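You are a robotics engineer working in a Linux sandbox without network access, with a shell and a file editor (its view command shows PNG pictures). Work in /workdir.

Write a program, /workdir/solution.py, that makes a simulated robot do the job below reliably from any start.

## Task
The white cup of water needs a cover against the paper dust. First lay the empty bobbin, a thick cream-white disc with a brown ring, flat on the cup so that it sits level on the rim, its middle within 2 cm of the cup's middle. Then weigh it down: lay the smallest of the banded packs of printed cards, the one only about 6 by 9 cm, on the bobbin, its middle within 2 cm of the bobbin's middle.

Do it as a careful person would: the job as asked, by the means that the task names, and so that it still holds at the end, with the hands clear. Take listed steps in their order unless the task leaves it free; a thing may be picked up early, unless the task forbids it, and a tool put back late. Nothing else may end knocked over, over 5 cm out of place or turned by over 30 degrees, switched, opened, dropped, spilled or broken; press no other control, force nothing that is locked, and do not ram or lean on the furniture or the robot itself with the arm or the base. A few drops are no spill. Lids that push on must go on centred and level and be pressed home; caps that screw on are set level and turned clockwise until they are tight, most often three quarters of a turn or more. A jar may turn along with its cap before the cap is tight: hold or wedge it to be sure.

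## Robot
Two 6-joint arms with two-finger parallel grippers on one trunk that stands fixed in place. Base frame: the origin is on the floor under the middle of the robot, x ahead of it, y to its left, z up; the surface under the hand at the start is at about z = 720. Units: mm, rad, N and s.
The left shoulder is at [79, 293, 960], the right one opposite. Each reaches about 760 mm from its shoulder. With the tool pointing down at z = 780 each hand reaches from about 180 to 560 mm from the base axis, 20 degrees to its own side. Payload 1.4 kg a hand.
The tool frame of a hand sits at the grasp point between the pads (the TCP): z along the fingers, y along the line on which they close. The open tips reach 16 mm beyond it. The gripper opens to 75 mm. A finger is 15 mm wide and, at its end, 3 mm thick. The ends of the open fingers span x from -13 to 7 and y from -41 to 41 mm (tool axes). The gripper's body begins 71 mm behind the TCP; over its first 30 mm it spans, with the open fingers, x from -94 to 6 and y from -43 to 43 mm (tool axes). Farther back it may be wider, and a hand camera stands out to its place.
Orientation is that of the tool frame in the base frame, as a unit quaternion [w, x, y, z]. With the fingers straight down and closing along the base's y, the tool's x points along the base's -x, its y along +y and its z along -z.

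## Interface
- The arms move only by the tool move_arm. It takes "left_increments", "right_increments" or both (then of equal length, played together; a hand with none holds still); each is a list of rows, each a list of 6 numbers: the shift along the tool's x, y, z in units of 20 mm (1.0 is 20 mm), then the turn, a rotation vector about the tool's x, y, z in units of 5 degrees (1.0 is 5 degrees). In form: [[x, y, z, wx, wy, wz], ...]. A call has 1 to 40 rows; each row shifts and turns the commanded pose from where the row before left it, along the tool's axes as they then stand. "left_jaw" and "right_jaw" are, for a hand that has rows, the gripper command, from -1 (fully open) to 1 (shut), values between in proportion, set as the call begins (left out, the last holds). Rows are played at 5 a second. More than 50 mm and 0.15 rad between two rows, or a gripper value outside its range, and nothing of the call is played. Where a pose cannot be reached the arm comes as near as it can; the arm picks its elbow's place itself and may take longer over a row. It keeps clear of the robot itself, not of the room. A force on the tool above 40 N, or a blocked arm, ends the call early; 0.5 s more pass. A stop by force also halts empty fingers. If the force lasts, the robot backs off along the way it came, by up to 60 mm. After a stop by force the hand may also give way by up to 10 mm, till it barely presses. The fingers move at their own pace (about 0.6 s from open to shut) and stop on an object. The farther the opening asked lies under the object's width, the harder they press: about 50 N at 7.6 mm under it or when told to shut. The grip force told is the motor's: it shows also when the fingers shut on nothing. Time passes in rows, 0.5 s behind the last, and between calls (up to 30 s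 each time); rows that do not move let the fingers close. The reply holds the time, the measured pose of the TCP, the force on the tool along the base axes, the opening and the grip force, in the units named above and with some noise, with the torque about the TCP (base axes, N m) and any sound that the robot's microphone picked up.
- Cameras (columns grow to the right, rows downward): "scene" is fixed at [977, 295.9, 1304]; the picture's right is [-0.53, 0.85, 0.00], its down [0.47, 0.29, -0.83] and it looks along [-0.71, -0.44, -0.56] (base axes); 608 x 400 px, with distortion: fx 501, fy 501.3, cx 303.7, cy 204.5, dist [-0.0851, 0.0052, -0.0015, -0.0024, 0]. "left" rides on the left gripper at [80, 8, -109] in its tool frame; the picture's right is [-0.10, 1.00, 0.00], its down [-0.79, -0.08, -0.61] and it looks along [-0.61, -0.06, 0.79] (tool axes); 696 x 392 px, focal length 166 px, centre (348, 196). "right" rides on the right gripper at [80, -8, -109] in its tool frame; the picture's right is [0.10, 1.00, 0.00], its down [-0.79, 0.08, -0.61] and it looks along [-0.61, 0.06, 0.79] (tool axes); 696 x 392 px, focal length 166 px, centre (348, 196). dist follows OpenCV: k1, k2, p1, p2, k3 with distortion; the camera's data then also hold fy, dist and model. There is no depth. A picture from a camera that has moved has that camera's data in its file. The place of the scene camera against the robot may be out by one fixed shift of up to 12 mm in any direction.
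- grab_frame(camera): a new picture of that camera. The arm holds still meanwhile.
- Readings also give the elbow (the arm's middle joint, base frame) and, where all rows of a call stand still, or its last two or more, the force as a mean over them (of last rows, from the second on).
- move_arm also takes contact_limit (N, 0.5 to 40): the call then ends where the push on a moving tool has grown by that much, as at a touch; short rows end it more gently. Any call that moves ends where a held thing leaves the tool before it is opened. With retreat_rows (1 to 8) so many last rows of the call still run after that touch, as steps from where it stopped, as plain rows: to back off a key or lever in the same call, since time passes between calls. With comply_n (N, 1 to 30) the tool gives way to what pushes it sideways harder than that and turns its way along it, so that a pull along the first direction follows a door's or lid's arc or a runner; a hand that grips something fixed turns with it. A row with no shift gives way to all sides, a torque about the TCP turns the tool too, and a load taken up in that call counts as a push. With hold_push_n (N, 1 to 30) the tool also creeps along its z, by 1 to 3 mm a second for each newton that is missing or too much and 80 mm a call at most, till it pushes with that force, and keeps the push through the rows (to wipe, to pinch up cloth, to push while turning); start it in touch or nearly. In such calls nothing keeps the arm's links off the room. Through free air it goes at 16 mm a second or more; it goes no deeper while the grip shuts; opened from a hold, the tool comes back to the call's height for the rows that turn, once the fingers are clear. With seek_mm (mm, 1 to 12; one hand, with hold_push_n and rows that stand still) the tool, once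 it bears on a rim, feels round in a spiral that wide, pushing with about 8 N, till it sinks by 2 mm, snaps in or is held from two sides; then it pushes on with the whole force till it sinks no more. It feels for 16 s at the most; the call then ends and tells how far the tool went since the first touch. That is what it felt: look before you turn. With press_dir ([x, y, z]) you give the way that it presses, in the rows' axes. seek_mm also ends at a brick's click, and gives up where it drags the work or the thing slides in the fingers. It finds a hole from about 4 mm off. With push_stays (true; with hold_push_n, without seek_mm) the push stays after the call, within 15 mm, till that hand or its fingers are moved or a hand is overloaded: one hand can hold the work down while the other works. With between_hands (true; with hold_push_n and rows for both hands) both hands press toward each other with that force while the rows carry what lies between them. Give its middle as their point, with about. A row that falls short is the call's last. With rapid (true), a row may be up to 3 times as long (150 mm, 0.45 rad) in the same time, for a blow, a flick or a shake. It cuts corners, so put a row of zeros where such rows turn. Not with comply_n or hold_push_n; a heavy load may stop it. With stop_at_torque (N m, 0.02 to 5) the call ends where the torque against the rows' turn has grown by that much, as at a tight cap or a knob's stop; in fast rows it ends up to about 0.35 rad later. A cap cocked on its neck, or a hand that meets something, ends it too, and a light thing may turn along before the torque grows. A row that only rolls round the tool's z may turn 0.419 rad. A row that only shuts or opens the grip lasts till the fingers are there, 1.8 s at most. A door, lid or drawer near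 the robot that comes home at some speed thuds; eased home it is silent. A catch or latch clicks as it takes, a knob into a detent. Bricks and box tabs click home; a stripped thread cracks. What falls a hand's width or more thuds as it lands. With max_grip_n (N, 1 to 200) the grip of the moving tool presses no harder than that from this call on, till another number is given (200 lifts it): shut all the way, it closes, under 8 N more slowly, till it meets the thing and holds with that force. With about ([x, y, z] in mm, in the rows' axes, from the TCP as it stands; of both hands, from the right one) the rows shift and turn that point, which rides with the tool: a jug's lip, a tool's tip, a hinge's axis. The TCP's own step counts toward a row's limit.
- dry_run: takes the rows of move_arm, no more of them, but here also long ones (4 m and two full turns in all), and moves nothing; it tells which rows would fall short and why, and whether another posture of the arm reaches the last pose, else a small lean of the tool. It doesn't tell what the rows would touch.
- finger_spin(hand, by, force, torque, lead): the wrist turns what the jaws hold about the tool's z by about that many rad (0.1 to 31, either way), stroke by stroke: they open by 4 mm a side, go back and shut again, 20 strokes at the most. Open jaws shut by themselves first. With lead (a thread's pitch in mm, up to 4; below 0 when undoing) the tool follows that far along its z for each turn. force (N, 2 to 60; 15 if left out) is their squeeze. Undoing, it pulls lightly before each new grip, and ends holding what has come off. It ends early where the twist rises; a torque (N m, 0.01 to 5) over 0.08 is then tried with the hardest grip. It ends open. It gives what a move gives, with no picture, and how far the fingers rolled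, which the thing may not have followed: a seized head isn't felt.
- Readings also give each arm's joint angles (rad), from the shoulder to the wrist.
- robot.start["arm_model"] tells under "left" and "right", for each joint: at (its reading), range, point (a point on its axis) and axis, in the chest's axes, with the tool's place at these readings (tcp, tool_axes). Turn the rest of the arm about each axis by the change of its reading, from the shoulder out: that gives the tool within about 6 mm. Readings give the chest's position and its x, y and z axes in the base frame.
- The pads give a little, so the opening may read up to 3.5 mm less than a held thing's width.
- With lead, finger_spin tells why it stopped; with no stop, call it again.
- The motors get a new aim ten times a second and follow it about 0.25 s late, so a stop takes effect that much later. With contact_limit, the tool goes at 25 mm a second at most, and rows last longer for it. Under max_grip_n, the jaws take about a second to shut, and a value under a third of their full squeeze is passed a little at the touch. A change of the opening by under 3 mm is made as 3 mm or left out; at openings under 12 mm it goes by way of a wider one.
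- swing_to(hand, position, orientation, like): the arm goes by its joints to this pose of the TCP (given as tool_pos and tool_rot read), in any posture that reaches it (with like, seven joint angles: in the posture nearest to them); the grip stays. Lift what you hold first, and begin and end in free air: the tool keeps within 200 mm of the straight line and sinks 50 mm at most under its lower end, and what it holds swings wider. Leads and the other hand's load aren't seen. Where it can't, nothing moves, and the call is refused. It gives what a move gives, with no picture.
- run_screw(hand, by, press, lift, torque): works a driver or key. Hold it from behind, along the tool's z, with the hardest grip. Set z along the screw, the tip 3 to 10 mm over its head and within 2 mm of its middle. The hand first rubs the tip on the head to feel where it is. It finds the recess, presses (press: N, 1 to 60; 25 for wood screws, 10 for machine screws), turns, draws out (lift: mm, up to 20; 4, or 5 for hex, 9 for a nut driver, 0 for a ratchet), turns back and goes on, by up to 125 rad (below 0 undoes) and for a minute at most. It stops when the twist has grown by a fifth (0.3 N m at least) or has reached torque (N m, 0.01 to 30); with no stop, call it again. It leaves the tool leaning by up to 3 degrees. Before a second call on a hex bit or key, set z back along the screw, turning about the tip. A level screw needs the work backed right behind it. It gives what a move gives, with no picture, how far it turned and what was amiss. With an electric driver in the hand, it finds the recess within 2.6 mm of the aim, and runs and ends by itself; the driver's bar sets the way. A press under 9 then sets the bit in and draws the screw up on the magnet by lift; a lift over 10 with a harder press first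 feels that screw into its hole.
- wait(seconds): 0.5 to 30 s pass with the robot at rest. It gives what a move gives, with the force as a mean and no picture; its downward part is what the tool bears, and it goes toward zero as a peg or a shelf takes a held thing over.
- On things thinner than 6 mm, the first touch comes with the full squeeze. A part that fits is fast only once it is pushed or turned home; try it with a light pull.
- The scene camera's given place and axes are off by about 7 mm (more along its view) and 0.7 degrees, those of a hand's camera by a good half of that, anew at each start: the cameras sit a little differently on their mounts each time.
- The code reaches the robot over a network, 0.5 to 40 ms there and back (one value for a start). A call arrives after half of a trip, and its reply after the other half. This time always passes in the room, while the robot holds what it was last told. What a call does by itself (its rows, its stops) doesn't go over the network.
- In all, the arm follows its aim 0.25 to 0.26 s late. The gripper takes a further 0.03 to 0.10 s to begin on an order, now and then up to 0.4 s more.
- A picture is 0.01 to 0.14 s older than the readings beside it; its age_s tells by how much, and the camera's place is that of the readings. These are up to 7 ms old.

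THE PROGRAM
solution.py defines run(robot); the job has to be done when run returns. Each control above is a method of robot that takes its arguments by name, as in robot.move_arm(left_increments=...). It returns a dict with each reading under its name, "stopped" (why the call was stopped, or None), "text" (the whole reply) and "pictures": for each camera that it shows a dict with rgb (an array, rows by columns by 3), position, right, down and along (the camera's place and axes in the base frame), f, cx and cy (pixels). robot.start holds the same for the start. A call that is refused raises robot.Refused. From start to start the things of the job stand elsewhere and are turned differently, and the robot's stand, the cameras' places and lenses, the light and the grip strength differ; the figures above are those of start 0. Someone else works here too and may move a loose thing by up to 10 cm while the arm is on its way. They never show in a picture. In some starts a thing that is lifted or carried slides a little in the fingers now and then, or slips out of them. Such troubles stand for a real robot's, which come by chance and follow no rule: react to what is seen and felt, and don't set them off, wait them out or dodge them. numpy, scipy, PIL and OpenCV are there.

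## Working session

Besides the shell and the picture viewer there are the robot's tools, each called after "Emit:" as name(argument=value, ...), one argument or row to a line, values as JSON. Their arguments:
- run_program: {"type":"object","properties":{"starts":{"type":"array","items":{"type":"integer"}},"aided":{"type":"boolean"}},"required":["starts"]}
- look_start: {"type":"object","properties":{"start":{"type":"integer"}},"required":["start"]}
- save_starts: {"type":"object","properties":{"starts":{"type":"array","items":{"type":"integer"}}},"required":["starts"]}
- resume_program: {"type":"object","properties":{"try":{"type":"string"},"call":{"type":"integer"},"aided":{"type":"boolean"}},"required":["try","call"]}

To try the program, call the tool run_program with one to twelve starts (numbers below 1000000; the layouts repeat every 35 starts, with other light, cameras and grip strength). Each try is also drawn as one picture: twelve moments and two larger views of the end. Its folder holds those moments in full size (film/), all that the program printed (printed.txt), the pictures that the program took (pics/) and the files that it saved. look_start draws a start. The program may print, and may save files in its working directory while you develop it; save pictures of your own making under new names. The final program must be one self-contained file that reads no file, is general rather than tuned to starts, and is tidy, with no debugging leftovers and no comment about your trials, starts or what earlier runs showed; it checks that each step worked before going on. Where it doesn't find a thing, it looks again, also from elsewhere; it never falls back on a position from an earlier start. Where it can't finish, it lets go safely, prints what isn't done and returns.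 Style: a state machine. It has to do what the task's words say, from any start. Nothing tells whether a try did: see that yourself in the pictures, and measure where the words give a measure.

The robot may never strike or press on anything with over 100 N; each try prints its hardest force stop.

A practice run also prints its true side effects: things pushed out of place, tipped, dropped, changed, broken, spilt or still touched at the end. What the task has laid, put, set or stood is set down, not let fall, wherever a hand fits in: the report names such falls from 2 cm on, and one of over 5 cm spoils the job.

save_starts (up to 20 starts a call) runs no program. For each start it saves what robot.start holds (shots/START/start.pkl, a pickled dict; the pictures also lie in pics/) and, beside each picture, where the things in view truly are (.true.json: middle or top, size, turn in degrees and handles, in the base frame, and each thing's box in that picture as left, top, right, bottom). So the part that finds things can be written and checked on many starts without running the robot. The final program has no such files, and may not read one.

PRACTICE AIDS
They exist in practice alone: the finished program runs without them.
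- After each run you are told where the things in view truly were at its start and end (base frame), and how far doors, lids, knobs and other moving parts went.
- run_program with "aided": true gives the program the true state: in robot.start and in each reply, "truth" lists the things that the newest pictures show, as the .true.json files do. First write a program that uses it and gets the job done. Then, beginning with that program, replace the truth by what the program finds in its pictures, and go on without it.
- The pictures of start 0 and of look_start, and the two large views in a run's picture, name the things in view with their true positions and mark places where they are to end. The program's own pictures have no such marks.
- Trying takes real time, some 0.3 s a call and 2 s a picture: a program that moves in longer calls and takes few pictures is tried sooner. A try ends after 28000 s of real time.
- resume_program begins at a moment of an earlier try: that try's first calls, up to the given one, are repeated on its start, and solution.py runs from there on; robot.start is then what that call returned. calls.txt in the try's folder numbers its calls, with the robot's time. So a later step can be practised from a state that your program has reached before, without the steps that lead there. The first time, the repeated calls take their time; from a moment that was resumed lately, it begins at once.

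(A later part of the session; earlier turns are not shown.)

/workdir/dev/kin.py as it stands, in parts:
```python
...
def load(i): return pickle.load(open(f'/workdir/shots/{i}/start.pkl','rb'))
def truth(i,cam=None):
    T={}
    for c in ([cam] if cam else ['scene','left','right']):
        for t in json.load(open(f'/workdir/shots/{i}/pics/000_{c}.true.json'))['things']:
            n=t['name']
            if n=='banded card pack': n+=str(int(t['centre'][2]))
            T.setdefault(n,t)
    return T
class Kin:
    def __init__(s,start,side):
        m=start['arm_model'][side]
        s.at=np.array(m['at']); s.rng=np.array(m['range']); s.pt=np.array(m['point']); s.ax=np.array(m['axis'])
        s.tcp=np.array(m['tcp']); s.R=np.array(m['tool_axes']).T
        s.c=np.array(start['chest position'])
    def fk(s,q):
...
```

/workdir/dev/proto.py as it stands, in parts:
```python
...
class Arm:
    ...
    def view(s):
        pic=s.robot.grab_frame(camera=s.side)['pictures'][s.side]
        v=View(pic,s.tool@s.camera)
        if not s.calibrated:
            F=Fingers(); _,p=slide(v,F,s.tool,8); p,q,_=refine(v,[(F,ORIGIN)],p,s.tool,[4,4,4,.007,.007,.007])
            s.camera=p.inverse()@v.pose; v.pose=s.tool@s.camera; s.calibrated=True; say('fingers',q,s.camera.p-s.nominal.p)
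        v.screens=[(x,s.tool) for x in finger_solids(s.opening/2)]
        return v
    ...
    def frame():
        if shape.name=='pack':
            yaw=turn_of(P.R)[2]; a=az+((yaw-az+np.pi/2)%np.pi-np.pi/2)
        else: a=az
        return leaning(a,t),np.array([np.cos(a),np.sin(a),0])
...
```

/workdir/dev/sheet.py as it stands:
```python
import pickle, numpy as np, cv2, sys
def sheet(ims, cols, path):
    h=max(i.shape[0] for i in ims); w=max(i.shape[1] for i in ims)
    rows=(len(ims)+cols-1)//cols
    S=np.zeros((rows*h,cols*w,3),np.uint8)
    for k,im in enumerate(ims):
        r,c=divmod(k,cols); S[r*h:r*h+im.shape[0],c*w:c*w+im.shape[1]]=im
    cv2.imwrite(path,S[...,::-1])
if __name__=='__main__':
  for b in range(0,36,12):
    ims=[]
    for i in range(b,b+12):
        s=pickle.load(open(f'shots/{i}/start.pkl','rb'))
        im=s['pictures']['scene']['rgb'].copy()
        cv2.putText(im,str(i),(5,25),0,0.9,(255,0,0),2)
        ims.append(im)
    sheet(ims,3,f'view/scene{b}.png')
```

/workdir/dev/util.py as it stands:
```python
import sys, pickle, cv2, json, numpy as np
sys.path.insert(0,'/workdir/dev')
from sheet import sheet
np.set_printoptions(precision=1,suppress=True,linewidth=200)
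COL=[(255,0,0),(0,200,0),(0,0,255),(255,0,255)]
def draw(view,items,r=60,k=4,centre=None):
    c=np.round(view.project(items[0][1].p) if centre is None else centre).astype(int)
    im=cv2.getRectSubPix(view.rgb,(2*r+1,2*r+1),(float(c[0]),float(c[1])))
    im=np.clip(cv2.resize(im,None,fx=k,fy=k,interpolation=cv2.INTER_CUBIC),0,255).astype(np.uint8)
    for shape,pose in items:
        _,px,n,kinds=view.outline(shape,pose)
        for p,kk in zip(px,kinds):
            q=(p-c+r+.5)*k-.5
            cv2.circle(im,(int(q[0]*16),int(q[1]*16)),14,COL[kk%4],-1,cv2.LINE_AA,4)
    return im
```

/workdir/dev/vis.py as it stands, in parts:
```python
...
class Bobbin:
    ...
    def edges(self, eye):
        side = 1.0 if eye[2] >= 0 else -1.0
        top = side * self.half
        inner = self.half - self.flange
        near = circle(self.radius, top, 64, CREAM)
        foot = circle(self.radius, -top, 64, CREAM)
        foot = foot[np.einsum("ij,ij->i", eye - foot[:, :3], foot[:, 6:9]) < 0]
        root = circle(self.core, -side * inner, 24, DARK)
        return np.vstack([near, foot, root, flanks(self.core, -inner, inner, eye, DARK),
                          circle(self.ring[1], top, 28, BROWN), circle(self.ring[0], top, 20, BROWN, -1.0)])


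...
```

View /workdir/view/m.png

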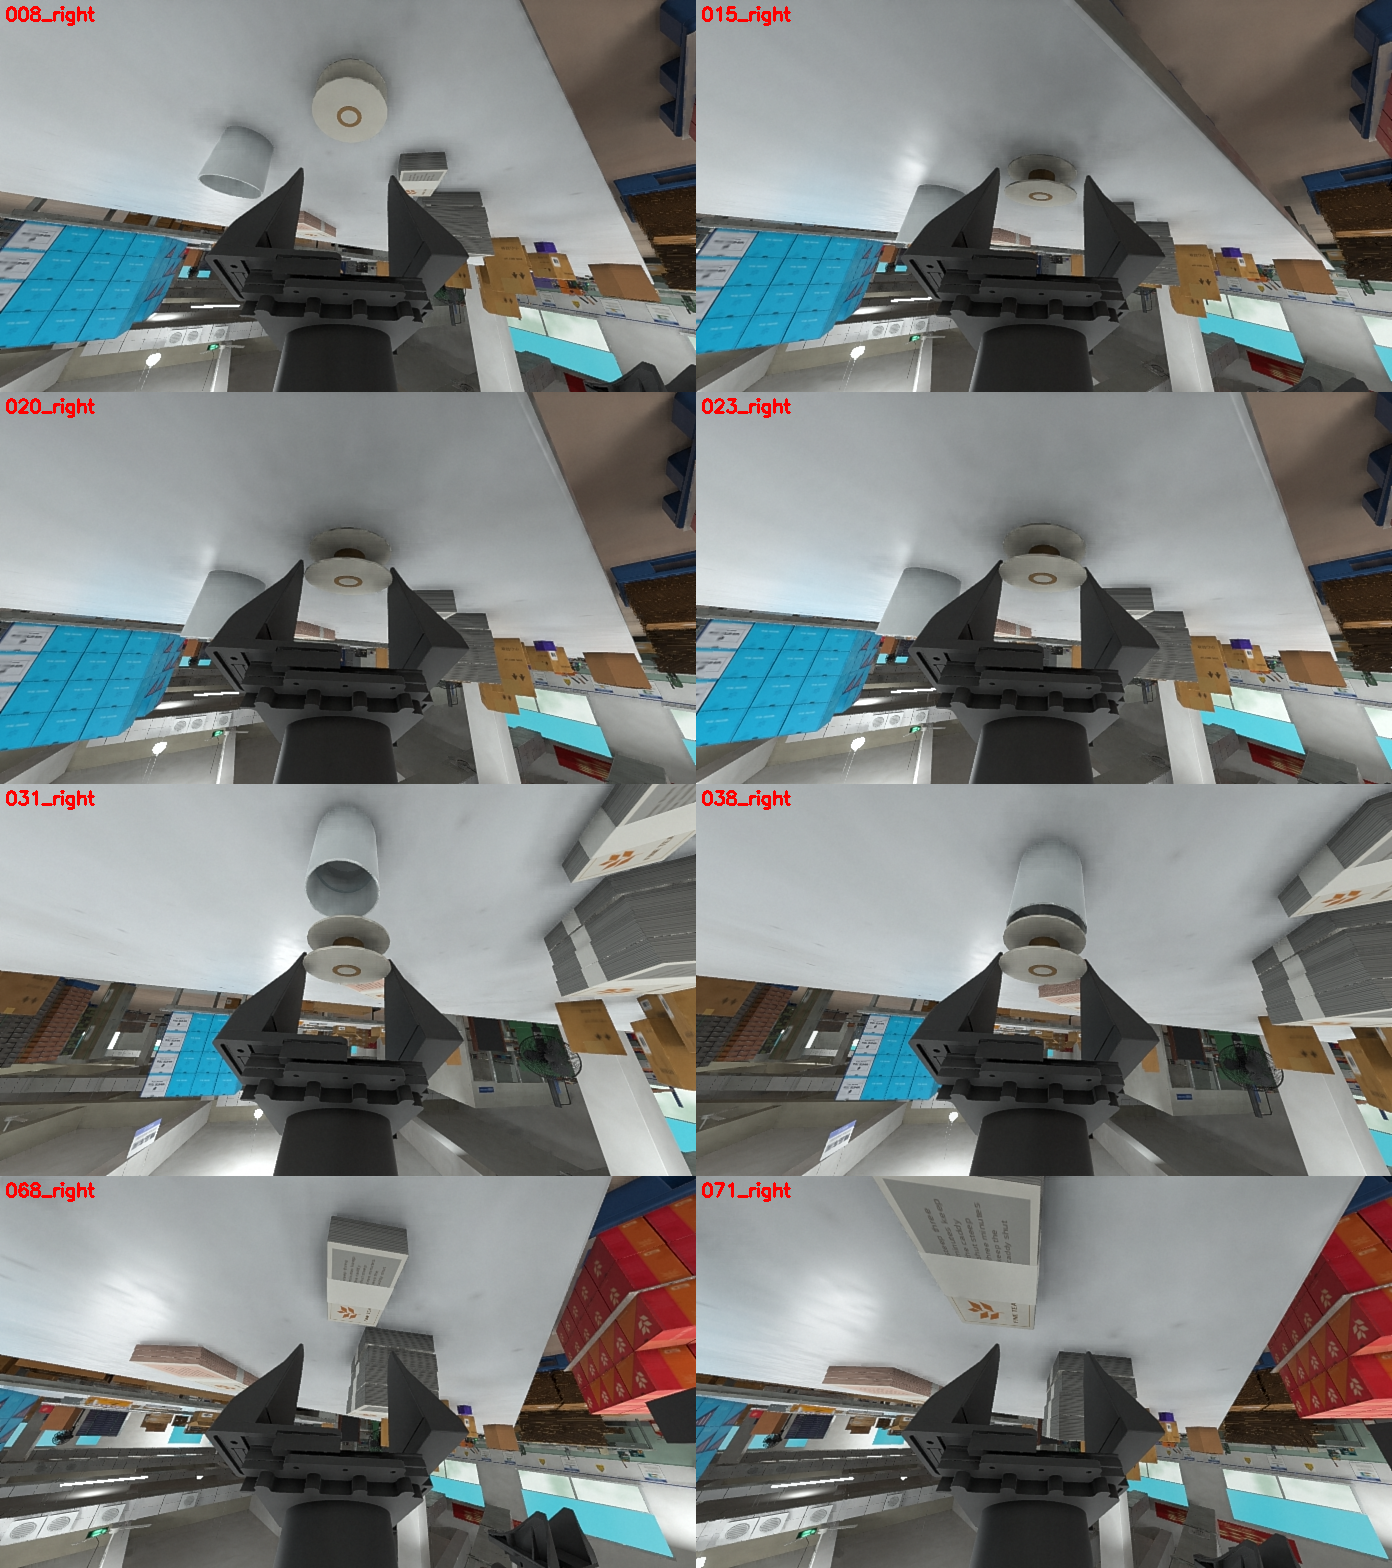

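```bash
cd /workdir && df -h . | tail -1 && python3 - <<'EOF'
import pickle,numpy as np
for i in range(0,40,4):
    s=pickle.load(open(f'shots/{i}/start.pkl','rb')); m=s['arm_model']['right']; p=np.array(m['point'])
    print(i,s['chest position'],p[0],np.linalg.norm(p[3]-p[1]).round(1),np.linalg.norm(p[4]-p[3]).round(1),s['pictures']['scene']['rgb'].shape,s['pictures']['scene']['f'],s['pictures']['right']['f'],s['pictures']['right'].get('dist'))
EOF
mkdir -p src && cat > src/a_vision.py <<'EOF'
"""Covers the cup with the bobbin, then weighs the bobbin down with the small pack of cards.

Things are found by matching their edges in a picture: roughly by the scene camera, then
closely by the camera of the hand that works on them. Lengths are in mm, angles in rad.
"""

import itertools
from dataclasses import dataclass

import cv2
import numpy as np
from scipy.spatial.transform import Rotation

UP = np.array([0.0, 0.0, 1.0])
FLAT = np.array([1.0, 1.0, 0.0])
TABLE = 720.0
WORK_AREA = np.array([[200.0, -650.0], [900.0, 650.0]])


# ---------------------------------------------------------------- geometry

def length(vector):
    return float(np.linalg.norm(vector))


def unit(vectors):
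    return vectors / (np.linalg.norm(vectors, axis=-1, keepdims=True) + 1e-12)


def turn(vector):
    return cv2.Rodrigues(np.asarray(vector, float))[0]


def turn_of(matrix):
    return Rotation.from_matrix(matrix).as_rotvec()


def direction(heading):
    return np.array([np.cos(heading), np.sin(heading), 0.0])


def heading_of(vector):
    return float(np.arctan2(vector[1], vector[0]))


class Pose:
    """A position p and an orientation R."""

    def __init__(self, p, R=None):
        self.p = np.array(p, float)
        self.R = np.eye(3) if R is None else np.array(R, float)

    def __matmul__(self, other):
        return Pose(self.p + self.R @ other.p, self.R @ other.R)

    def inverse(self):
        return Pose(-self.R.T @ self.p, self.R.T)

    def apply(self, points):
        return points @ self.R.T + self.p

    def local(self, points):
        return (points - self.p) @ self.R

    def moved(self, shift, spin=(0.0, 0.0, 0.0)):
        return Pose(self.p + shift, turn(spin) @ self.R)

    @property
    def levelling(self):
        """The turn that would set this pose's z upright."""
        axis = np.cross(self.R[:, 2], UP)
        return unit(axis) * np.arctan2(length(axis), self.R[2, 2])


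def prism(radius, low, high, sides=20):
    """An upright convex solid, as the normals and offsets of its faces."""
    normals = [direction(2 * np.pi * side / sides) for side in range(sides)]
    return np.vstack([normals, UP, -UP]), np.r_[np.full(sides, radius), high, -low]


def block(half):
    return np.vstack([np.eye(3), -np.eye(3)]), np.r_[half, half]


def hidden(solid, eye, points):
    """Which of the points the convex solid hides from the eye."""
    normals, offsets = solid
    rate = (points - eye) @ normals.T
    rate = np.where(np.abs(rate) < 1e-9, 1e-9, rate)
    share = (offsets - normals @ eye) / rate
    enter = np.where(rate < 0, share, 0.0).max(1)
    leave = np.where(rate > 0, share, 1.0).min(1)
    return np.maximum(enter, 0.0) < np.minimum(leave, 1.0)


# ---------------------------------------------------------------- shapes
# An edge is a list of samples: point, tangent, inward direction, and the look of its inner side.

DARK, CREAM, BROWN, ANY = range(4)


def circle(radius, z, count, look, inward=1.0):
    angles = (np.arange(count) + 0.5) * 2 * np.pi / count
    out = np.c_[np.cos(angles), np.sin(angles), np.zeros(count)]
    return np.c_[out * radius + UP * z, np.cross(UP, out), -out * inward, np.full(count, look)]


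def line(start, end, inward, look, spacing=3.0):
    start, end = np.array(start, float), np.array(end, float)
    count = max(2, int(length(end - start) / spacing))
    share = (np.arange(count)[:, None] + 0.5) / count
    rest = np.tile(np.r_[unit(end - start), inward, look], (count, 1))
    return np.c_[start + share * (end - start), rest]


def flanks(radius, low, high, eye, look, taper=0.0):
    """The two side outlines of an upright round body whose radius is given at its top."""
    ratio = (radius + taper * (eye[2] - high)) / max(length(eye[:2]), 1e-6)
    spread = np.arccos(np.clip(ratio, -1.0, 1.0))
    foot = radius - taper * (high - low)
    sides = [direction(heading_of(eye) + sign * spread) for sign in (-1, 1)]
    return np.vstack([line(out * foot + UP * low, out * radius + UP * high, -out, look) for out in sides])


def facing(samples, eye):
    return samples[np.einsum("ij,ij->i", eye - samples[:, :3], samples[:, 6:9]) < 0]


class Cup:
    name = "cup"
    half, radius, bore, taper = 37.5, 36.3, 34.3, 0.05
    yaws = (0.0,)
    solids = ()

    def edges(self, eye):
        outside = flanks(self.radius, 8 - self.half, self.half, eye, ANY, self.taper)
        if eye[2] < self.half + 5:
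            return outside
        water = circle(self.bore - self.taper * self.half, 0.0, 48, DARK)
        at_rim = water[:, :2] + (eye[:2] - water[:, :2]) * self.half / eye[2]
        water = water[np.linalg.norm(at_rim, axis=1) < self.bore - 2]
        return np.vstack([outside, water, circle(self.bore, self.half, 72, DARK)])


class Bobbin:
    name = "bobbin"
    half, radius, waist, core, ring = 13.0, 36.0, 11.0, 13.2, (7.7, 12.0)
    yaws = (0.0,)
    solids = (prism(radius - 0.8, waist, half - 0.1), prism(radius - 0.8, 0.1 - half, -waist - 0.1),
              prism(core - 0.5, 1 - half, half - 1))
    hull = prism(radius + 1, -half - 1, half + 1)
    # The bobbin nearly fills the open fingers, so they run in from the side around its upper flange.
    width, squeeze, hold_height, overhangs = 72.0, 15.0, 12.0, (0.0,)
    way_in = ((36.0, 60.0), (31.0, 28.0), (27.0, 8.0), (13.0, 3.0), (0.0, 0.0))

    def edges(self, eye):
        side = 1.0 if eye[2] >= 0 else -1.0
        top = side * self.half
        return np.vstack([circle(self.radius, top, 64, CREAM),
                          facing(circle(self.radius, -top, 64, CREAM), eye),
                          circle(self.core, -side * self.waist, 24, DARK),
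                          flanks(self.core, -self.waist, self.waist, eye, DARK),
                          circle(self.ring[1], top, 28, BROWN),
                          circle(self.ring[0], top, 20, BROWN, inward=-1.0)])


class Pack:
    name = "pack"
    size = np.array([45.0, 30.0, 15.0])
    half, radius, band, panel = 15.0, 50.0, 14.5, (14.5, 40.6, 26.4)
    yaws = tuple(np.arange(24) * np.pi / 12)
    solids = (block(size - 0.3),)
    hull = block(size + 1)
    width, squeeze, hold_height, overhangs = 60.0, 25.0, 8.0, (0.0, 10.0, 20.0)
    way_in = ((25.0, 65.0), (8.0, 28.0), (0.0, 0.0))

    def edges(self, eye):
        axes, top = np.eye(3), (2, 1.0)
        faces = list(itertools.product(range(3), (1.0, -1.0)))
        seen = [(axis, sign) for axis, sign in faces if sign * eye[axis] > self.size[axis] + 0.03 * length(eye)]
        rows = []
        for face, other in itertools.product(seen, faces):
            if face[0] == other[0] or (other in seen and other != top):
                continue
            along = 3 - face[0] - other[0]
            middle = (axes[face[0]] * face[1] + axes[other[0]] * other[1]) * self.size
            run = axes[along] * (self.size[along] - 1.0)
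            border = line(middle - run, middle + run, -axes[other[0]] * other[1], CREAM if face == top else DARK)
            border[np.abs(border[:, 0]) < self.band, 9] = ANY
            rows.append(border)
        for (axis, sign), end in itertools.product(seen, (1.0, -1.0)):
            if axis == 1:
                middle = np.array([end * self.band, sign * self.size[1], 0.0])
                rows.append(line(middle - UP * (self.half - 2), middle + UP * (self.half - 2), axes[0] * end, DARK))
        if top in seen:
            (a, b, w), z = self.panel, self.half
            rows += [line((a, -w, z), (a, w, z), axes[0], DARK), line((b, -w, z), (b, w, z), -axes[0], DARK),
                     line((a, w, z), (b, w, z), -axes[1], DARK), line((a, -w, z), (b, -w, z), axes[1], DARK)]
        return np.vstack(rows) if rows else np.zeros((0, 10))


class Fingers:
    """The open fingers, in the tool frame."""

    gap = 38.1
    inner = ((4.0, 15.4), (-4.5, 15.8), (-10.0, 10.8), (-19.0, 0.3), (-33.0, -21.5))
    outer = ((2.7, 11.0), (4.3, 3.0), (5.5, -5.0), (8.3, -16.0), (13.1, -27.0), (19.3, -42.0))
    yaws = (0.0,)
    solids = ()

    def edges(self, eye):
        rows = []
        for side in (1.0, -1.0):
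            inner = [(x, side * self.gap, z) for x, z in self.inner]
            outer = [(6.0, side * (self.gap + y), z) for y, z in self.outer]
            rows += [line(a, b, (0, side, 0), DARK, 1.5) for a, b in zip(inner, inner[1:])]
            rows += [line(a, b, (0, -side, 0), DARK, 1.5) for a, b in zip(outer, outer[1:])]
        return np.vstack(rows)

    @staticmethod
    def hulls(opening):
        offsets = np.array([0.5 - opening / 2, 8.5 + opening / 2, 8.0, 20.5, 18.0, 200.0])
        return [(np.array([[0, -side, 0], [0, side, 0.36], [1, 0, 0], [-1, 0, 0.8], UP, -UP]), offsets)
                for side in (1.0, -1.0)]


CUP, BOBBIN, PACK, FINGERS = Cup(), Bobbin(), Pack(), Fingers()


# ---------------------------------------------------------------- pictures

def camera_pose(picture):
    axes = np.c_[picture["right"], picture["down"], picture["along"]]
    return Pose(picture["position"], Rotation.from_matrix(axes).as_matrix())


def likeness(slopes, normals, looks):
    """The strength of the wanted kind of edge across the normals, and a score for it from 0 to 1."""
    nx, ny = normals[..., 0], normals[..., 1]
    light, light_along = slopes[..., 0] * nx + slopes[..., 1] * ny, slopes[..., 1] * nx - slopes[..., 0] * ny
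    warm, warm_along = slopes[..., 2] * nx + slopes[..., 3] * ny, slopes[..., 3] * nx - slopes[..., 2] * ny
    strength = np.choose(looks, [-light, 0.7 * np.abs(light) + 1.5 * warm, 0.7 * (warm - light), np.abs(light)])
    strength = np.maximum(strength, 0.0)
    clutter = 6 * light_along ** 2 + 3 * warm_along ** 2 + 0.012 ** 2
    return strength, strength ** 2 / (strength ** 2 + clutter)


class View:
    """A picture with its camera. Screens are solids, with their poses, that hide what lies behind them."""

    PAD = 100

    def __init__(self, picture, pose):
        self.pose = pose
        self.screens = []
        self.focal = np.array([picture["f"], picture.get("fy", picture["f"])])
        self.centre = np.array([picture["cx"], picture["cy"]]) - 0.5
        self.dist = picture.get("dist")
        rgb = np.asarray(picture["rgb"], np.float32)
        light = rgb.mean(2)
        pale = (light >= np.percentile(light, 55)) & (np.ptp(rgb, axis=2) < 0.22 * light)
        rgb = rgb / np.maximum(np.median(rgb[pale] if pale.any() else rgb.reshape(-1, 3), axis=0), 1)
        self.light = rgb.mean(2)
        self.size = np.array(light.shape[::-1])
        channels = (cv2.GaussianBlur(self.light, (0, 0), 0.7), cv2.GaussianBlur(rgb[..., 0] - rgb[..., 2], (0, 0), 1))
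        self.slopes = np.dstack([cv2.Sobel(channel, cv2.CV_32F, dx, 1 - dx, ksize=1) / 2
                                 for channel in channels for dx in (1, 0)])
        self.vote_maps = {}

    def project(self, points):
        local = self.pose.local(points)
        xy = local[..., :2] / np.maximum(local[..., 2:], 1e-3)
        if self.dist is not None:
            k1, k2, p1, p2, k3 = self.dist
            x, y = xy[..., 0], xy[..., 1]
            r2 = np.minimum(x * x + y * y, 2.0)
            gain = 1 + r2 * (k1 + r2 * (k2 + r2 * k3))
            xy = np.stack([x * gain + 2 * p1 * x * y + p2 * (r2 + 2 * x * x),
                           y * gain + 2 * p2 * x * y + p1 * (r2 + 2 * y * y)], -1)
        return xy * self.focal + self.centre

    def ray(self, pixel):
        """The line of sight through a pixel, scaled to a depth of 1."""
        xy = (pixel - self.centre) / self.focal
        for _ in range(0 if self.dist is None else 5):
            xy = xy + (pixel - self.project(self.pose.apply(np.r_[xy, 1.0]))) / self.focal
        return self.pose.R @ np.r_[xy, 1.0]

    def at_height(self, pose, z):
        """The pose, slid along its line of sight to the height z."""
        sight = pose.p - self.pose.p
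        return Pose(self.pose.p + sight * (z - self.pose.p[2]) / sight[2], pose.R)

    def inside(self, pixels, margin=3):
        return ((pixels >= margin) & (pixels <= self.size - 1 - margin)).all(-1)

    def outline(self, shape, pose):
        """The shape's unhidden edge samples: their points, pixels, inward normals in the picture and looks."""
        eye = pose.local(self.pose.p)
        rows = shape.edges(eye)
        for solid in shape.solids:
            rows = rows[~hidden(solid, eye, rows[:, :3])]
        for solid, place in self.screens:
            rows = rows[~hidden(solid, place.local(self.pose.p), place.local(pose.apply(rows[:, :3])))]
        points = rows[:, :3]
        pixels = self.project(pose.apply(points))
        along = self.project(pose.apply(points + 0.2 * rows[:, 3:6])) - pixels
        inward = self.project(pose.apply(points + 0.2 * rows[:, 6:9])) - pixels
        normals = unit(along)[:, ::-1] * [1.0, -1.0]
        normals[(normals * inward).sum(1) < 0] *= -1
        return points, pixels, normals, rows[:, 9].astype(int)

    @staticmethod
    def sample(image, pixels):
        pixels = pixels.astype(np.float32)
        return cv2.remap(image, pixels[..., 0], pixels[..., 1], cv2.INTER_LINEAR, borderMode=cv2.BORDER_REPLICATE)

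    def votes(self, look, sector):
        """A padded map of the scores of one kind of edge that faces one of 16 ways."""
        if (look, sector) not in self.vote_maps:
            score = likeness(self.slopes, direction(sector * np.pi / 8).astype(np.float32), look)[1]
            score = cv2.GaussianBlur(cv2.dilate(score.astype(np.float32), np.ones((3, 3))), (0, 0), 0.8)
            self.vote_maps[look, sector] = np.pad(score, self.PAD)
        return self.vote_maps[look, sector]


# ---------------------------------------------------------------- matching

@dataclass
class Match:
    pose: Pose
    quality: float


def best(matches):
    return max(matches, key=lambda match: match.quality)


def slide(view, shape, pose, reach):
    """Shifts the shape's outline by up to reach pixels to where it fits best."""
    _, pixels, normals, looks = view.outline(shape, pose)
    keep = view.inside(pixels, reach + 1 - view.PAD)
    if keep.sum() < 20:
        return Match(pose, 0.0)
    sectors = np.round(np.arctan2(normals[:, 1], normals[:, 0]) * 8 / np.pi).astype(int) % 16
    corners = np.round(pixels[keep]).astype(int) + view.PAD - reach
    span = 2 * reach + 1
    total = np.zeros((span, span), np.float32)
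    for (u, v), sector, look in zip(corners, sectors[keep], looks[keep]):
        total += view.votes(look, sector)[v:v + span, u:u + span]
    v, u = np.unravel_index(total.argmax(), total.shape)
    ray = view.ray(view.project(pose.p) + [u - reach, v - reach])
    return Match(Pose(view.pose.p + ray * view.pose.local(pose.p)[2], pose.R), total.max() / len(pixels))


def nearest_edges(view, pixels, normals, looks, reach):
    """For each sample, where along its normal the picture's edge lies, and that edge's score."""
    steps = np.arange(-reach - 0.5, reach + 0.51, 0.5)
    probes = pixels[:, None] + normals[:, None] * steps[:, None]
    along = normals[:, None, ::-1] * [1.0, -1.0]
    slopes = sum(view.sample(view.slopes, probes + along * k) for k in (-1, 0, 1)) / 3
    strength, score = likeness(slopes, normals[:, None], looks[:, None])
    before, here, after = strength[:, :-2], strength[:, 1:-1], strength[:, 2:]
    score = np.where((here >= before) & (here > after), score[:, 1:-1], 0.0)
    peak = (score * here ** 0.3 * np.exp(-0.5 * (steps[1:-1] / reach) ** 2)).argmax(1)
    before, here, after, score = (values[np.arange(len(peak)), peak] for values in (before, here, after, score))
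    offset = steps[peak + 1] + 0.25 * np.clip((before - after) / np.minimum(before - 2 * here + after, -1e-9), -1, 1)
    return (pixels * normals).sum(1) + offset, score


def refine(view, shape, pose, prior, spread):
    """Fits all six freedoms of the pose; spread tells how far each may stray from the prior."""
    stiffness = np.diag(1.0 / np.square(spread))
    for reach in (4, 3, 2, 2, 1.5, 1.5):
        samples = view.outline(shape, pose)
        shown = view.inside(samples[1])
        if shown.sum() < 20:
            return Match(pose, 0.0)
        points, pixels, normals, looks = (values[shown] for values in samples)
        target, score = nearest_edges(view, pixels, normals, looks, reach)
        for _ in range(3):
            world = pose.apply(points)
            pixels = view.project(world)
            miss = target - (pixels * normals).sum(1)
            pull = np.stack([((view.project(world + 0.1 * axis) - pixels) * normals).sum(1) / 0.1
                             for axis in np.eye(3)], 1)
            jacobian = np.c_[pull, np.cross(world - pose.p, pull)]
            weight = 2 * score / (1 + (miss / (0.3 * reach)) ** 2) ** 2
            strayed = np.r_[pose.p - prior.p, turn_of(pose.R @ prior.R.T)]
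            step = np.linalg.solve(jacobian.T @ (jacobian * weight[:, None]) + stiffness,
                                   jacobian.T @ (weight * miss) - stiffness @ strayed)
            pose = pose.moved(step[:3], step[3:])
    agreement = score * np.exp(-0.5 * (miss / 0.8) ** 2)
    return Match(pose, float(agreement.sum() / max(shown.sum(), 0.7 * len(shown))))


def match_near(view, shape, guess, doubt, sway):
    """Matches a shape that lies within about doubt mm of the guess and leans by about sway."""
    sight = guess.p - view.pose.p
    reach = int(np.clip(view.focal[0] * (1.2 * doubt / length(sight) + sway), 6, 48))
    stretches = 1 + doubt / length(sight) * np.linspace(-1, 1, 5 if doubt > 8 else 3)
    pitches = (-1.5 * sway, 0.0, 1.5 * sway) if sway > 0.02 else (0.0,)
    yaws = (-0.08, 0.0, 0.08) if len(shape.yaws) > 1 else (0.0,)
    rough = [slide(view, shape, guess.moved(sight * (stretch - 1), view.pose.R[:, 0] * pitch + UP * yaw), reach)
             for stretch, pitch, yaw in itertools.product(stretches, pitches, yaws)]
    rough.sort(key=lambda match: -match.quality)
    spread = [doubt, doubt, doubt, sway, sway, 0.1]
    return best([refine(view, shape, pose, guess, spread) for pose in [guess] + [m.pose for m in rough[:4]]])


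def search(view, shape, z, sway):
    """The best matches in the whole picture of a level shape whose middle is at the height z."""
    pitch = int(0.11 * view.focal[0])
    rough = []
    for pixel in itertools.product(*(range(pitch // 3, size + pitch // 3, pitch) for size in view.size)):
        ray = view.ray(np.array(pixel, float))
        depth = (z - view.pose.p[2]) / min(ray[2], -1e-6)
        spot = view.pose.p + ray * depth
        if 60 < depth < 3.5 * view.focal[0] and in_work_area(spot):
            rough += [slide(view, shape, Pose(spot, turn(UP * yaw)), int(0.6 * pitch) + 1) for yaw in shape.yaws]
    poses = []
    for match in sorted(rough, key=lambda match: -match.quality):
        if len(poses) < 6 and all(length(match.pose.p - other.p) > 15 or length(match.pose.R - other.R) > 0.5
                                  for other in poses):
            poses.append(view.at_height(match.pose, z))
    return [refine(view, shape, pose, pose, [15, 15, 15, sway, sway, 0.2]) for pose in poses]


def in_work_area(point):
    return bool(np.all((WORK_AREA[0] < point[:2]) & (point[:2] < WORK_AREA[1])))
EOF
cat > dev/t7.py <<'EOF'
import sys; sys.path.insert(0,'/workdir/src')
from util import *
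from a_vision import *
from kin import load, truth
import time
SH=[('empty bobbin',BOBBIN,733),('wetting cup',CUP,757.5),('small banded card pack',PACK,735)]
for i in range(int(sys.argv[1]),int(sys.argv[2])):
    s=load(i); pic=s['pictures']['scene']; v=View(pic,camera_pose(pic)); T=truth(i); out=f'{i:2d} '; t0=time.time()
    for name,sh,z in SH:
        r=search(v,sh,z,0.015)
        if sh is BOBBIN: r2=search(v,sh,808,0.015)
        d=lambda m: np.linalg.norm(v.at_height(m.pose,z).p-T[name]['centre'])
        good=[m for m in r if d(m)<35]; bad=[m for m in r if d(m)>=35]
        g=best(good) if good else None
        out+=(f'{g.quality:.2f} {(v.at_height(g.pose,z).p-T[name]["centre"])[:2]} dz{g.pose.p[2]-z:3.0f}' if g else 'MISS').ljust(26)+f' bad {max([m.quality for m in bad]+[0]):.2f}'
        if sh is BOBBIN: out+=' up %.2f z%.0f'%(best(r2).quality,best(r2).pose.p[2])
        out+=' | '
    print(out,'%.1fs'%(time.time()-t0))
EOF
(python3 dev/t7.py 0 20 > /tmp/a.txt & python3 dev/t7.py 20 40 > /tmp/b.txt; wait; cat /tmp/a.txt /tmp/b.txt)
```

```text
/dev/vda        252G  1.7G   80G   3% /
0 [-0.1, 0.1, 960.0] [  60.  -300.   -40.9] 264.0 252.2 (400, 608, 3) 501.0 166.1 None
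4 [0.0, 0.0, 960.0] [  60.  -300.   -40.9] 264.0 252.3 (400, 608, 3) 501.0 166.1 None
8 [-0.0, -0.1, 960.1] [  60.  -300.   -40.9] 264.0 252.2 (400, 608, 3) 501.0 166.1 None
12 [-0.0, -0.0, 960.0] [  60.  -300.   -40.9] 264.0 252.2 (400, 608, 3) 420.8 166.1 None
16 [-0.1, -0.2, 960.1] [  60.  -300.   -40.9] 264.0 252.3 (400, 608, 3) 501.0 166.1 None
20 [0.1, -0.1, 960.0] [  60.  -300.   -40.9] 263.9 252.2 (400, 608, 3) 479.2 166.1 None
24 [-0.0, -0.1, 960.1] [  60.  -300.   -40.9] 264.0 252.3 (400, 608, 3) 501.0 166.1 None
28 [-0.2, -0.1, 959.9] [  60.  -300.   -40.9] 264.0 252.2 (400, 608, 3) 462.6 166.1 None
32 [-0.1, 0.0, 960.2] [  60.  -300.   -40.9] 264.0 252.2 (400, 608, 3) 450.9 166.1 None
36 [0.1, 0.2, 960.0] [  60.  -300.   -40.9] 264.0 252.2 (400, 608, 3) 500.2 166.1 None
 0 0.82 [  7.2 -10.5] dz  4   bad 0.33 up 0.29 z805 | 0.80 [ 8.  -8.3] dz  5     bad 0.19 | 0.75 [ 3.8 -9.4] dz  1     bad 0.16 |  2.6s
 1 0.81 [ -7.  -15.7] dz  9   bad 0.25 up 0.30 z806 | 0.70 [ -2.7 -14.1] dz  9   bad 0.27 | 0.83 [ -6.5 -12. ] dz  7   bad 0.30 |  2.1s
 2 0.83 [-15.9  10.7] dz  4   bad 0.26 up 0.24 z805 | 0.75 [-15.6  11.3] dz  5   bad 0.35 | 0.72 [-15.8  11.5] dz -1   bad 0.29 |  2.4s
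 3 0.88 [4.  3.7] dz  3       bad 0.24 up 0.27 z809 | 0.61 [3.5 1.4] dz -5       bad 0.32 | 0.65 [4.5 3.5] dz  0       bad 0.37 |  2.1s
 4 0.84 [0.3 2.4] dz -2       bad 0.43 up 0.23 z807 | 0.84 [-3.8  3.9] dz -1     bad 0.21 | 0.84 [-0.7  0.3] dz-12     bad 0.37 |  2.5s
 5 0.83 [-0.8 -8.1] dz  5     bad 0.39 up 0.36 z805 | 0.78 [ 1.6 -3.2] dz  7     bad 0.23 | 0.73 [-3.8 -5.1] dz  5     bad 0.31 |  2.5s
 6 0.86 [ 0.1 -4.2] dz -0     bad 0.40 up 0.28 z804 | 0.80 [-1.6 -2. ] dz  7     bad 0.32 | 0.80 [-4.  -4.5] dz -8     bad 0.43 |  3.0s
 7 0.87 [ 7.3 -4.3] dz  3     bad 0.20 up 0.22 z806 | 0.82 [ 6.  -4.5] dz  4     bad 0.35 | 0.80 [ 4.9 -4. ] dz -2     bad 0.42 |  2.5s
 8 0.85 [-5.1 11.9] dz  2     bad 0.44 up 0.31 z804 | 0.75 [-4.8 10.3] dz  6     bad 0.20 | 0.70 [-3.7 12.1] dz  7     bad 0.23 |  2.8s
 9 0.89 [13.1  1.3] dz  3     bad 0.31 up 0.29 z804 | 0.82 [14.7  0.8] dz 10     bad 0.30 | 0.83 [15.2  2.2] dz  3     bad 0.00 |  2.7s
10 0.86 [1.6 5.2] dz  3       bad 0.41 up 0.32 z806 | 0.79 [0.5 4.2] dz  1       bad 0.26 | 0.81 [1.  4.5] dz -3       bad 0.46 |  2.1s
11 0.75 [ -3.  -14.3] dz -1   bad 0.19 up 0.20 z810 | 0.70 [ -2.8 -12.7] dz  1   bad 0.21 | 0.78 [ -6.2 -13.1] dz -3   bad 0.33 |  2.4s
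12 0.85 [ 15.2 -15.9] dz -0   bad 0.43 up 0.26 z804 | 0.82 [  6.  -13.7] dz-10   bad 0.29 | 0.75 [  9.5 -21.9] dz-18   bad 0.41 |  3.1s
13 0.79 [ 2.2 -0.5] dz -3     bad 0.21 up 0.20 z806 | 0.73 [-2.6 -1.7] dz -1     bad 0.25 | 0.79 [ 3.  -4.7] dz -9     bad 0.40 |  2.8s
14 0.82 [-17.8   1.4] dz  8   bad 0.28 up 0.41 z806 | 0.79 [-13.7   2. ] dz  9   bad 0.29 | 0.79 [-16.8   4.2] dz  7   bad 0.31 |  2.4s
15 0.85 [ 6.1 -9.6] dz  2     bad 0.35 up 0.46 z803 | 0.77 [  7.3 -10.3] dz  6   bad 0.24 | 0.71 [ 7.6 -8.2] dz  1     bad 0.00 |  2.5s
16 0.73 [ 9.7 -3.5] dz -1     bad 0.24 up 0.46 z805 | 0.70 [ 4.7 -4.8] dz  1     bad 0.35 | 0.72 [ 7.7 -7. ] dz -9     bad 0.30 |  2.2s
17 0.85 [1.4 1.4] dz  0       bad 0.22 up 0.57 z804 | 0.78 [3.6 0. ] dz  4       bad 0.38 | 0.74 [4.  1.3] dz  0       bad 0.38 |  2.5s
18 0.82 [ 9.5 14.9] dz 10     bad 0.23 up 0.31 z805 | 0.69 [10. 10.] dz  8       bad 0.36 | 0.76 [13.9 16.2] dz 11     bad 0.41 |  2.8s
19 0.81 [12.  -1.5] dz  2     bad 0.25 up 0.21 z812 | 0.81 [11.4 -0.6] dz  7     bad 0.33 | 0.81 [ 9.7 -1. ] dz -0     bad 0.37 |  2.6s
20 0.86 [11.5 -6.1] dz  3     bad 0.41 up 0.27 z805 | 0.82 [ 8.7 -8.5] dz  2     bad 0.22 | 0.75 [ 12.8 -11.1] dz-11   bad 0.00 |  2.8s
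21 0.87 [17.2 -6.9] dz  4     bad 0.41 up 0.26 z804 | 0.84 [15.6 -7.6] dz  7     bad 0.21 | 0.75 [15.6 -8.6] dz -5     bad 0.35 |  2.7s
22 0.87 [-0.1 13.4] dz  2     bad 0.37 up 0.22 z810 | 0.76 [-1.3 14.2] dz  3     bad 0.26 | 0.74 [-0.4 12.2] dz -5     bad 0.00 |  2.3s
23 0.84 [17.8 13.8] dz  2     bad 0.43 up 0.28 z804 | 0.84 [13.8 15.6] dz  2     bad 0.28 | 0.84 [13.9 12.5] dz -9     bad 0.38 |  2.6s
24 0.89 [ -4.  -11.6] dz  8   bad 0.24 up 0.31 z804 | 0.75 [ -1.9 -11.7] dz  8   bad 0.32 | 0.79 [-1.4 -8.3] dz  6     bad 0.36 |  3.0s
25 0.81 [-1.7 18.2] dz -4     bad 0.21 up 0.24 z809 | 0.74 [-4.  14.9] dz -2     bad 0.21 | 0.81 [-4.9 14.5] dz -5     bad 0.00 |  2.2s
26 0.85 [-1.2 -0.2] dz  4     bad 0.24 up 0.22 z803 | 0.75 [ 0.1 -0.6] dz  7     bad 0.30 | 0.82 [-1.   0.2] dz  1     bad 0.00 |  2.6s
27 0.72 [-18.3 -16.8] dz  3   bad 0.23 up 0.56 z806 | 0.71 [-15.9 -16.3] dz  5   bad 0.28 | 0.73 [-14.5 -13.8] dz  7   bad 0.25 |  2.2s
28 0.75 [-0.9 -9.3] dz -2     bad 0.39 up 0.25 z804 | 0.70 [-1.5 -9.9] dz -2     bad 0.31 | 0.79 [-2.4 -9.7] dz -2     bad 0.00 |  2.3s
29 0.83 [-0.6 -9.4] dz -1     bad 0.32 up 0.23 z812 | 0.73 [-0.2 -8.1] dz -2     bad 0.33 | 0.74 [-2.6 -9.7] dz -4     bad 0.31 |  2.7s
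30 0.81 [ 2.8 -9.1] dz  4     bad 0.20 up 0.22 z806 | 0.69 [ 2.8 -8.9] dz  4     bad 0.27 | 0.73 [ 2.6 -8.4] dz  0     bad 0.23 |  2.6s
31 0.75 [-27.1  10.8] dz  8   bad 0.37 up 0.63 z803 | 0.63 [-20.7  12.3] dz  4   bad 0.26 | 0.71 [-23.5  14.6] dz 11   bad 0.00 |  2.3s
32 0.81 [-7.8 -2.7] dz  2     bad 0.25 up 0.32 z805 | 0.74 [-7.  -4.3] dz -3     bad 0.27 | 0.77 [-5.  -4.9] dz -2     bad 0.00 |  2.9s
33 0.75 [-7.4  0.1] dz -2     bad 0.39 up 0.44 z805 | 0.68 [-9.6 -0.6] dz -4     bad 0.26 | 0.72 [-7.4 -2. ] dz -8     bad 0.32 |  2.1s
34 0.76 [11.3  2.9] dz  3     bad 0.25 up 0.43 z802 | 0.67 [10.6  3.6] dz  6     bad 0.26 | 0.65 [11.3  3.3] dz  8     bad 0.00 |  2.3s
35 0.86 [3.3 4.5] dz  1       bad 0.37 up 0.33 z805 | 0.77 [3.3 6.4] dz  3       bad 0.29 | 0.79 [1.5 6.1] dz  2       bad 0.23 |  2.6s
36 0.82 [-8.   4.2] dz  2     bad 0.36 up 0.25 z805 | 0.86 [-8.4  5.5] dz  4     bad 0.25 | 0.81 [-9.4  3.7] dz -3     bad 0.38 |  2.6s
37 0.85 [-7.2 -1.3] dz  1     bad 0.39 up 0.31 z805 | 0.78 [-4.9  1.2] dz  7     bad 0.33 | 0.81 [-9.9  1.3] dz  5     bad 0.48 |  2.6s
38 0.85 [-3.5  0.6] dz  7     bad 0.37 up 0.58 z802 | 0.80 [1.3 1.2] dz 10       bad 0.37 | 0.68 [-1.3  2.7] dz  3     bad 0.42 |  3.0s
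39 0.85 [ 5.9 -9.8] dz -2     bad 0.41 up 0.29 z804 | 0.75 [ 0.8 -7.4] dz -8     bad 0.38 | 0.72 [  5.4 -12.3] dz-14   bad 0.41 |  3.4s
```

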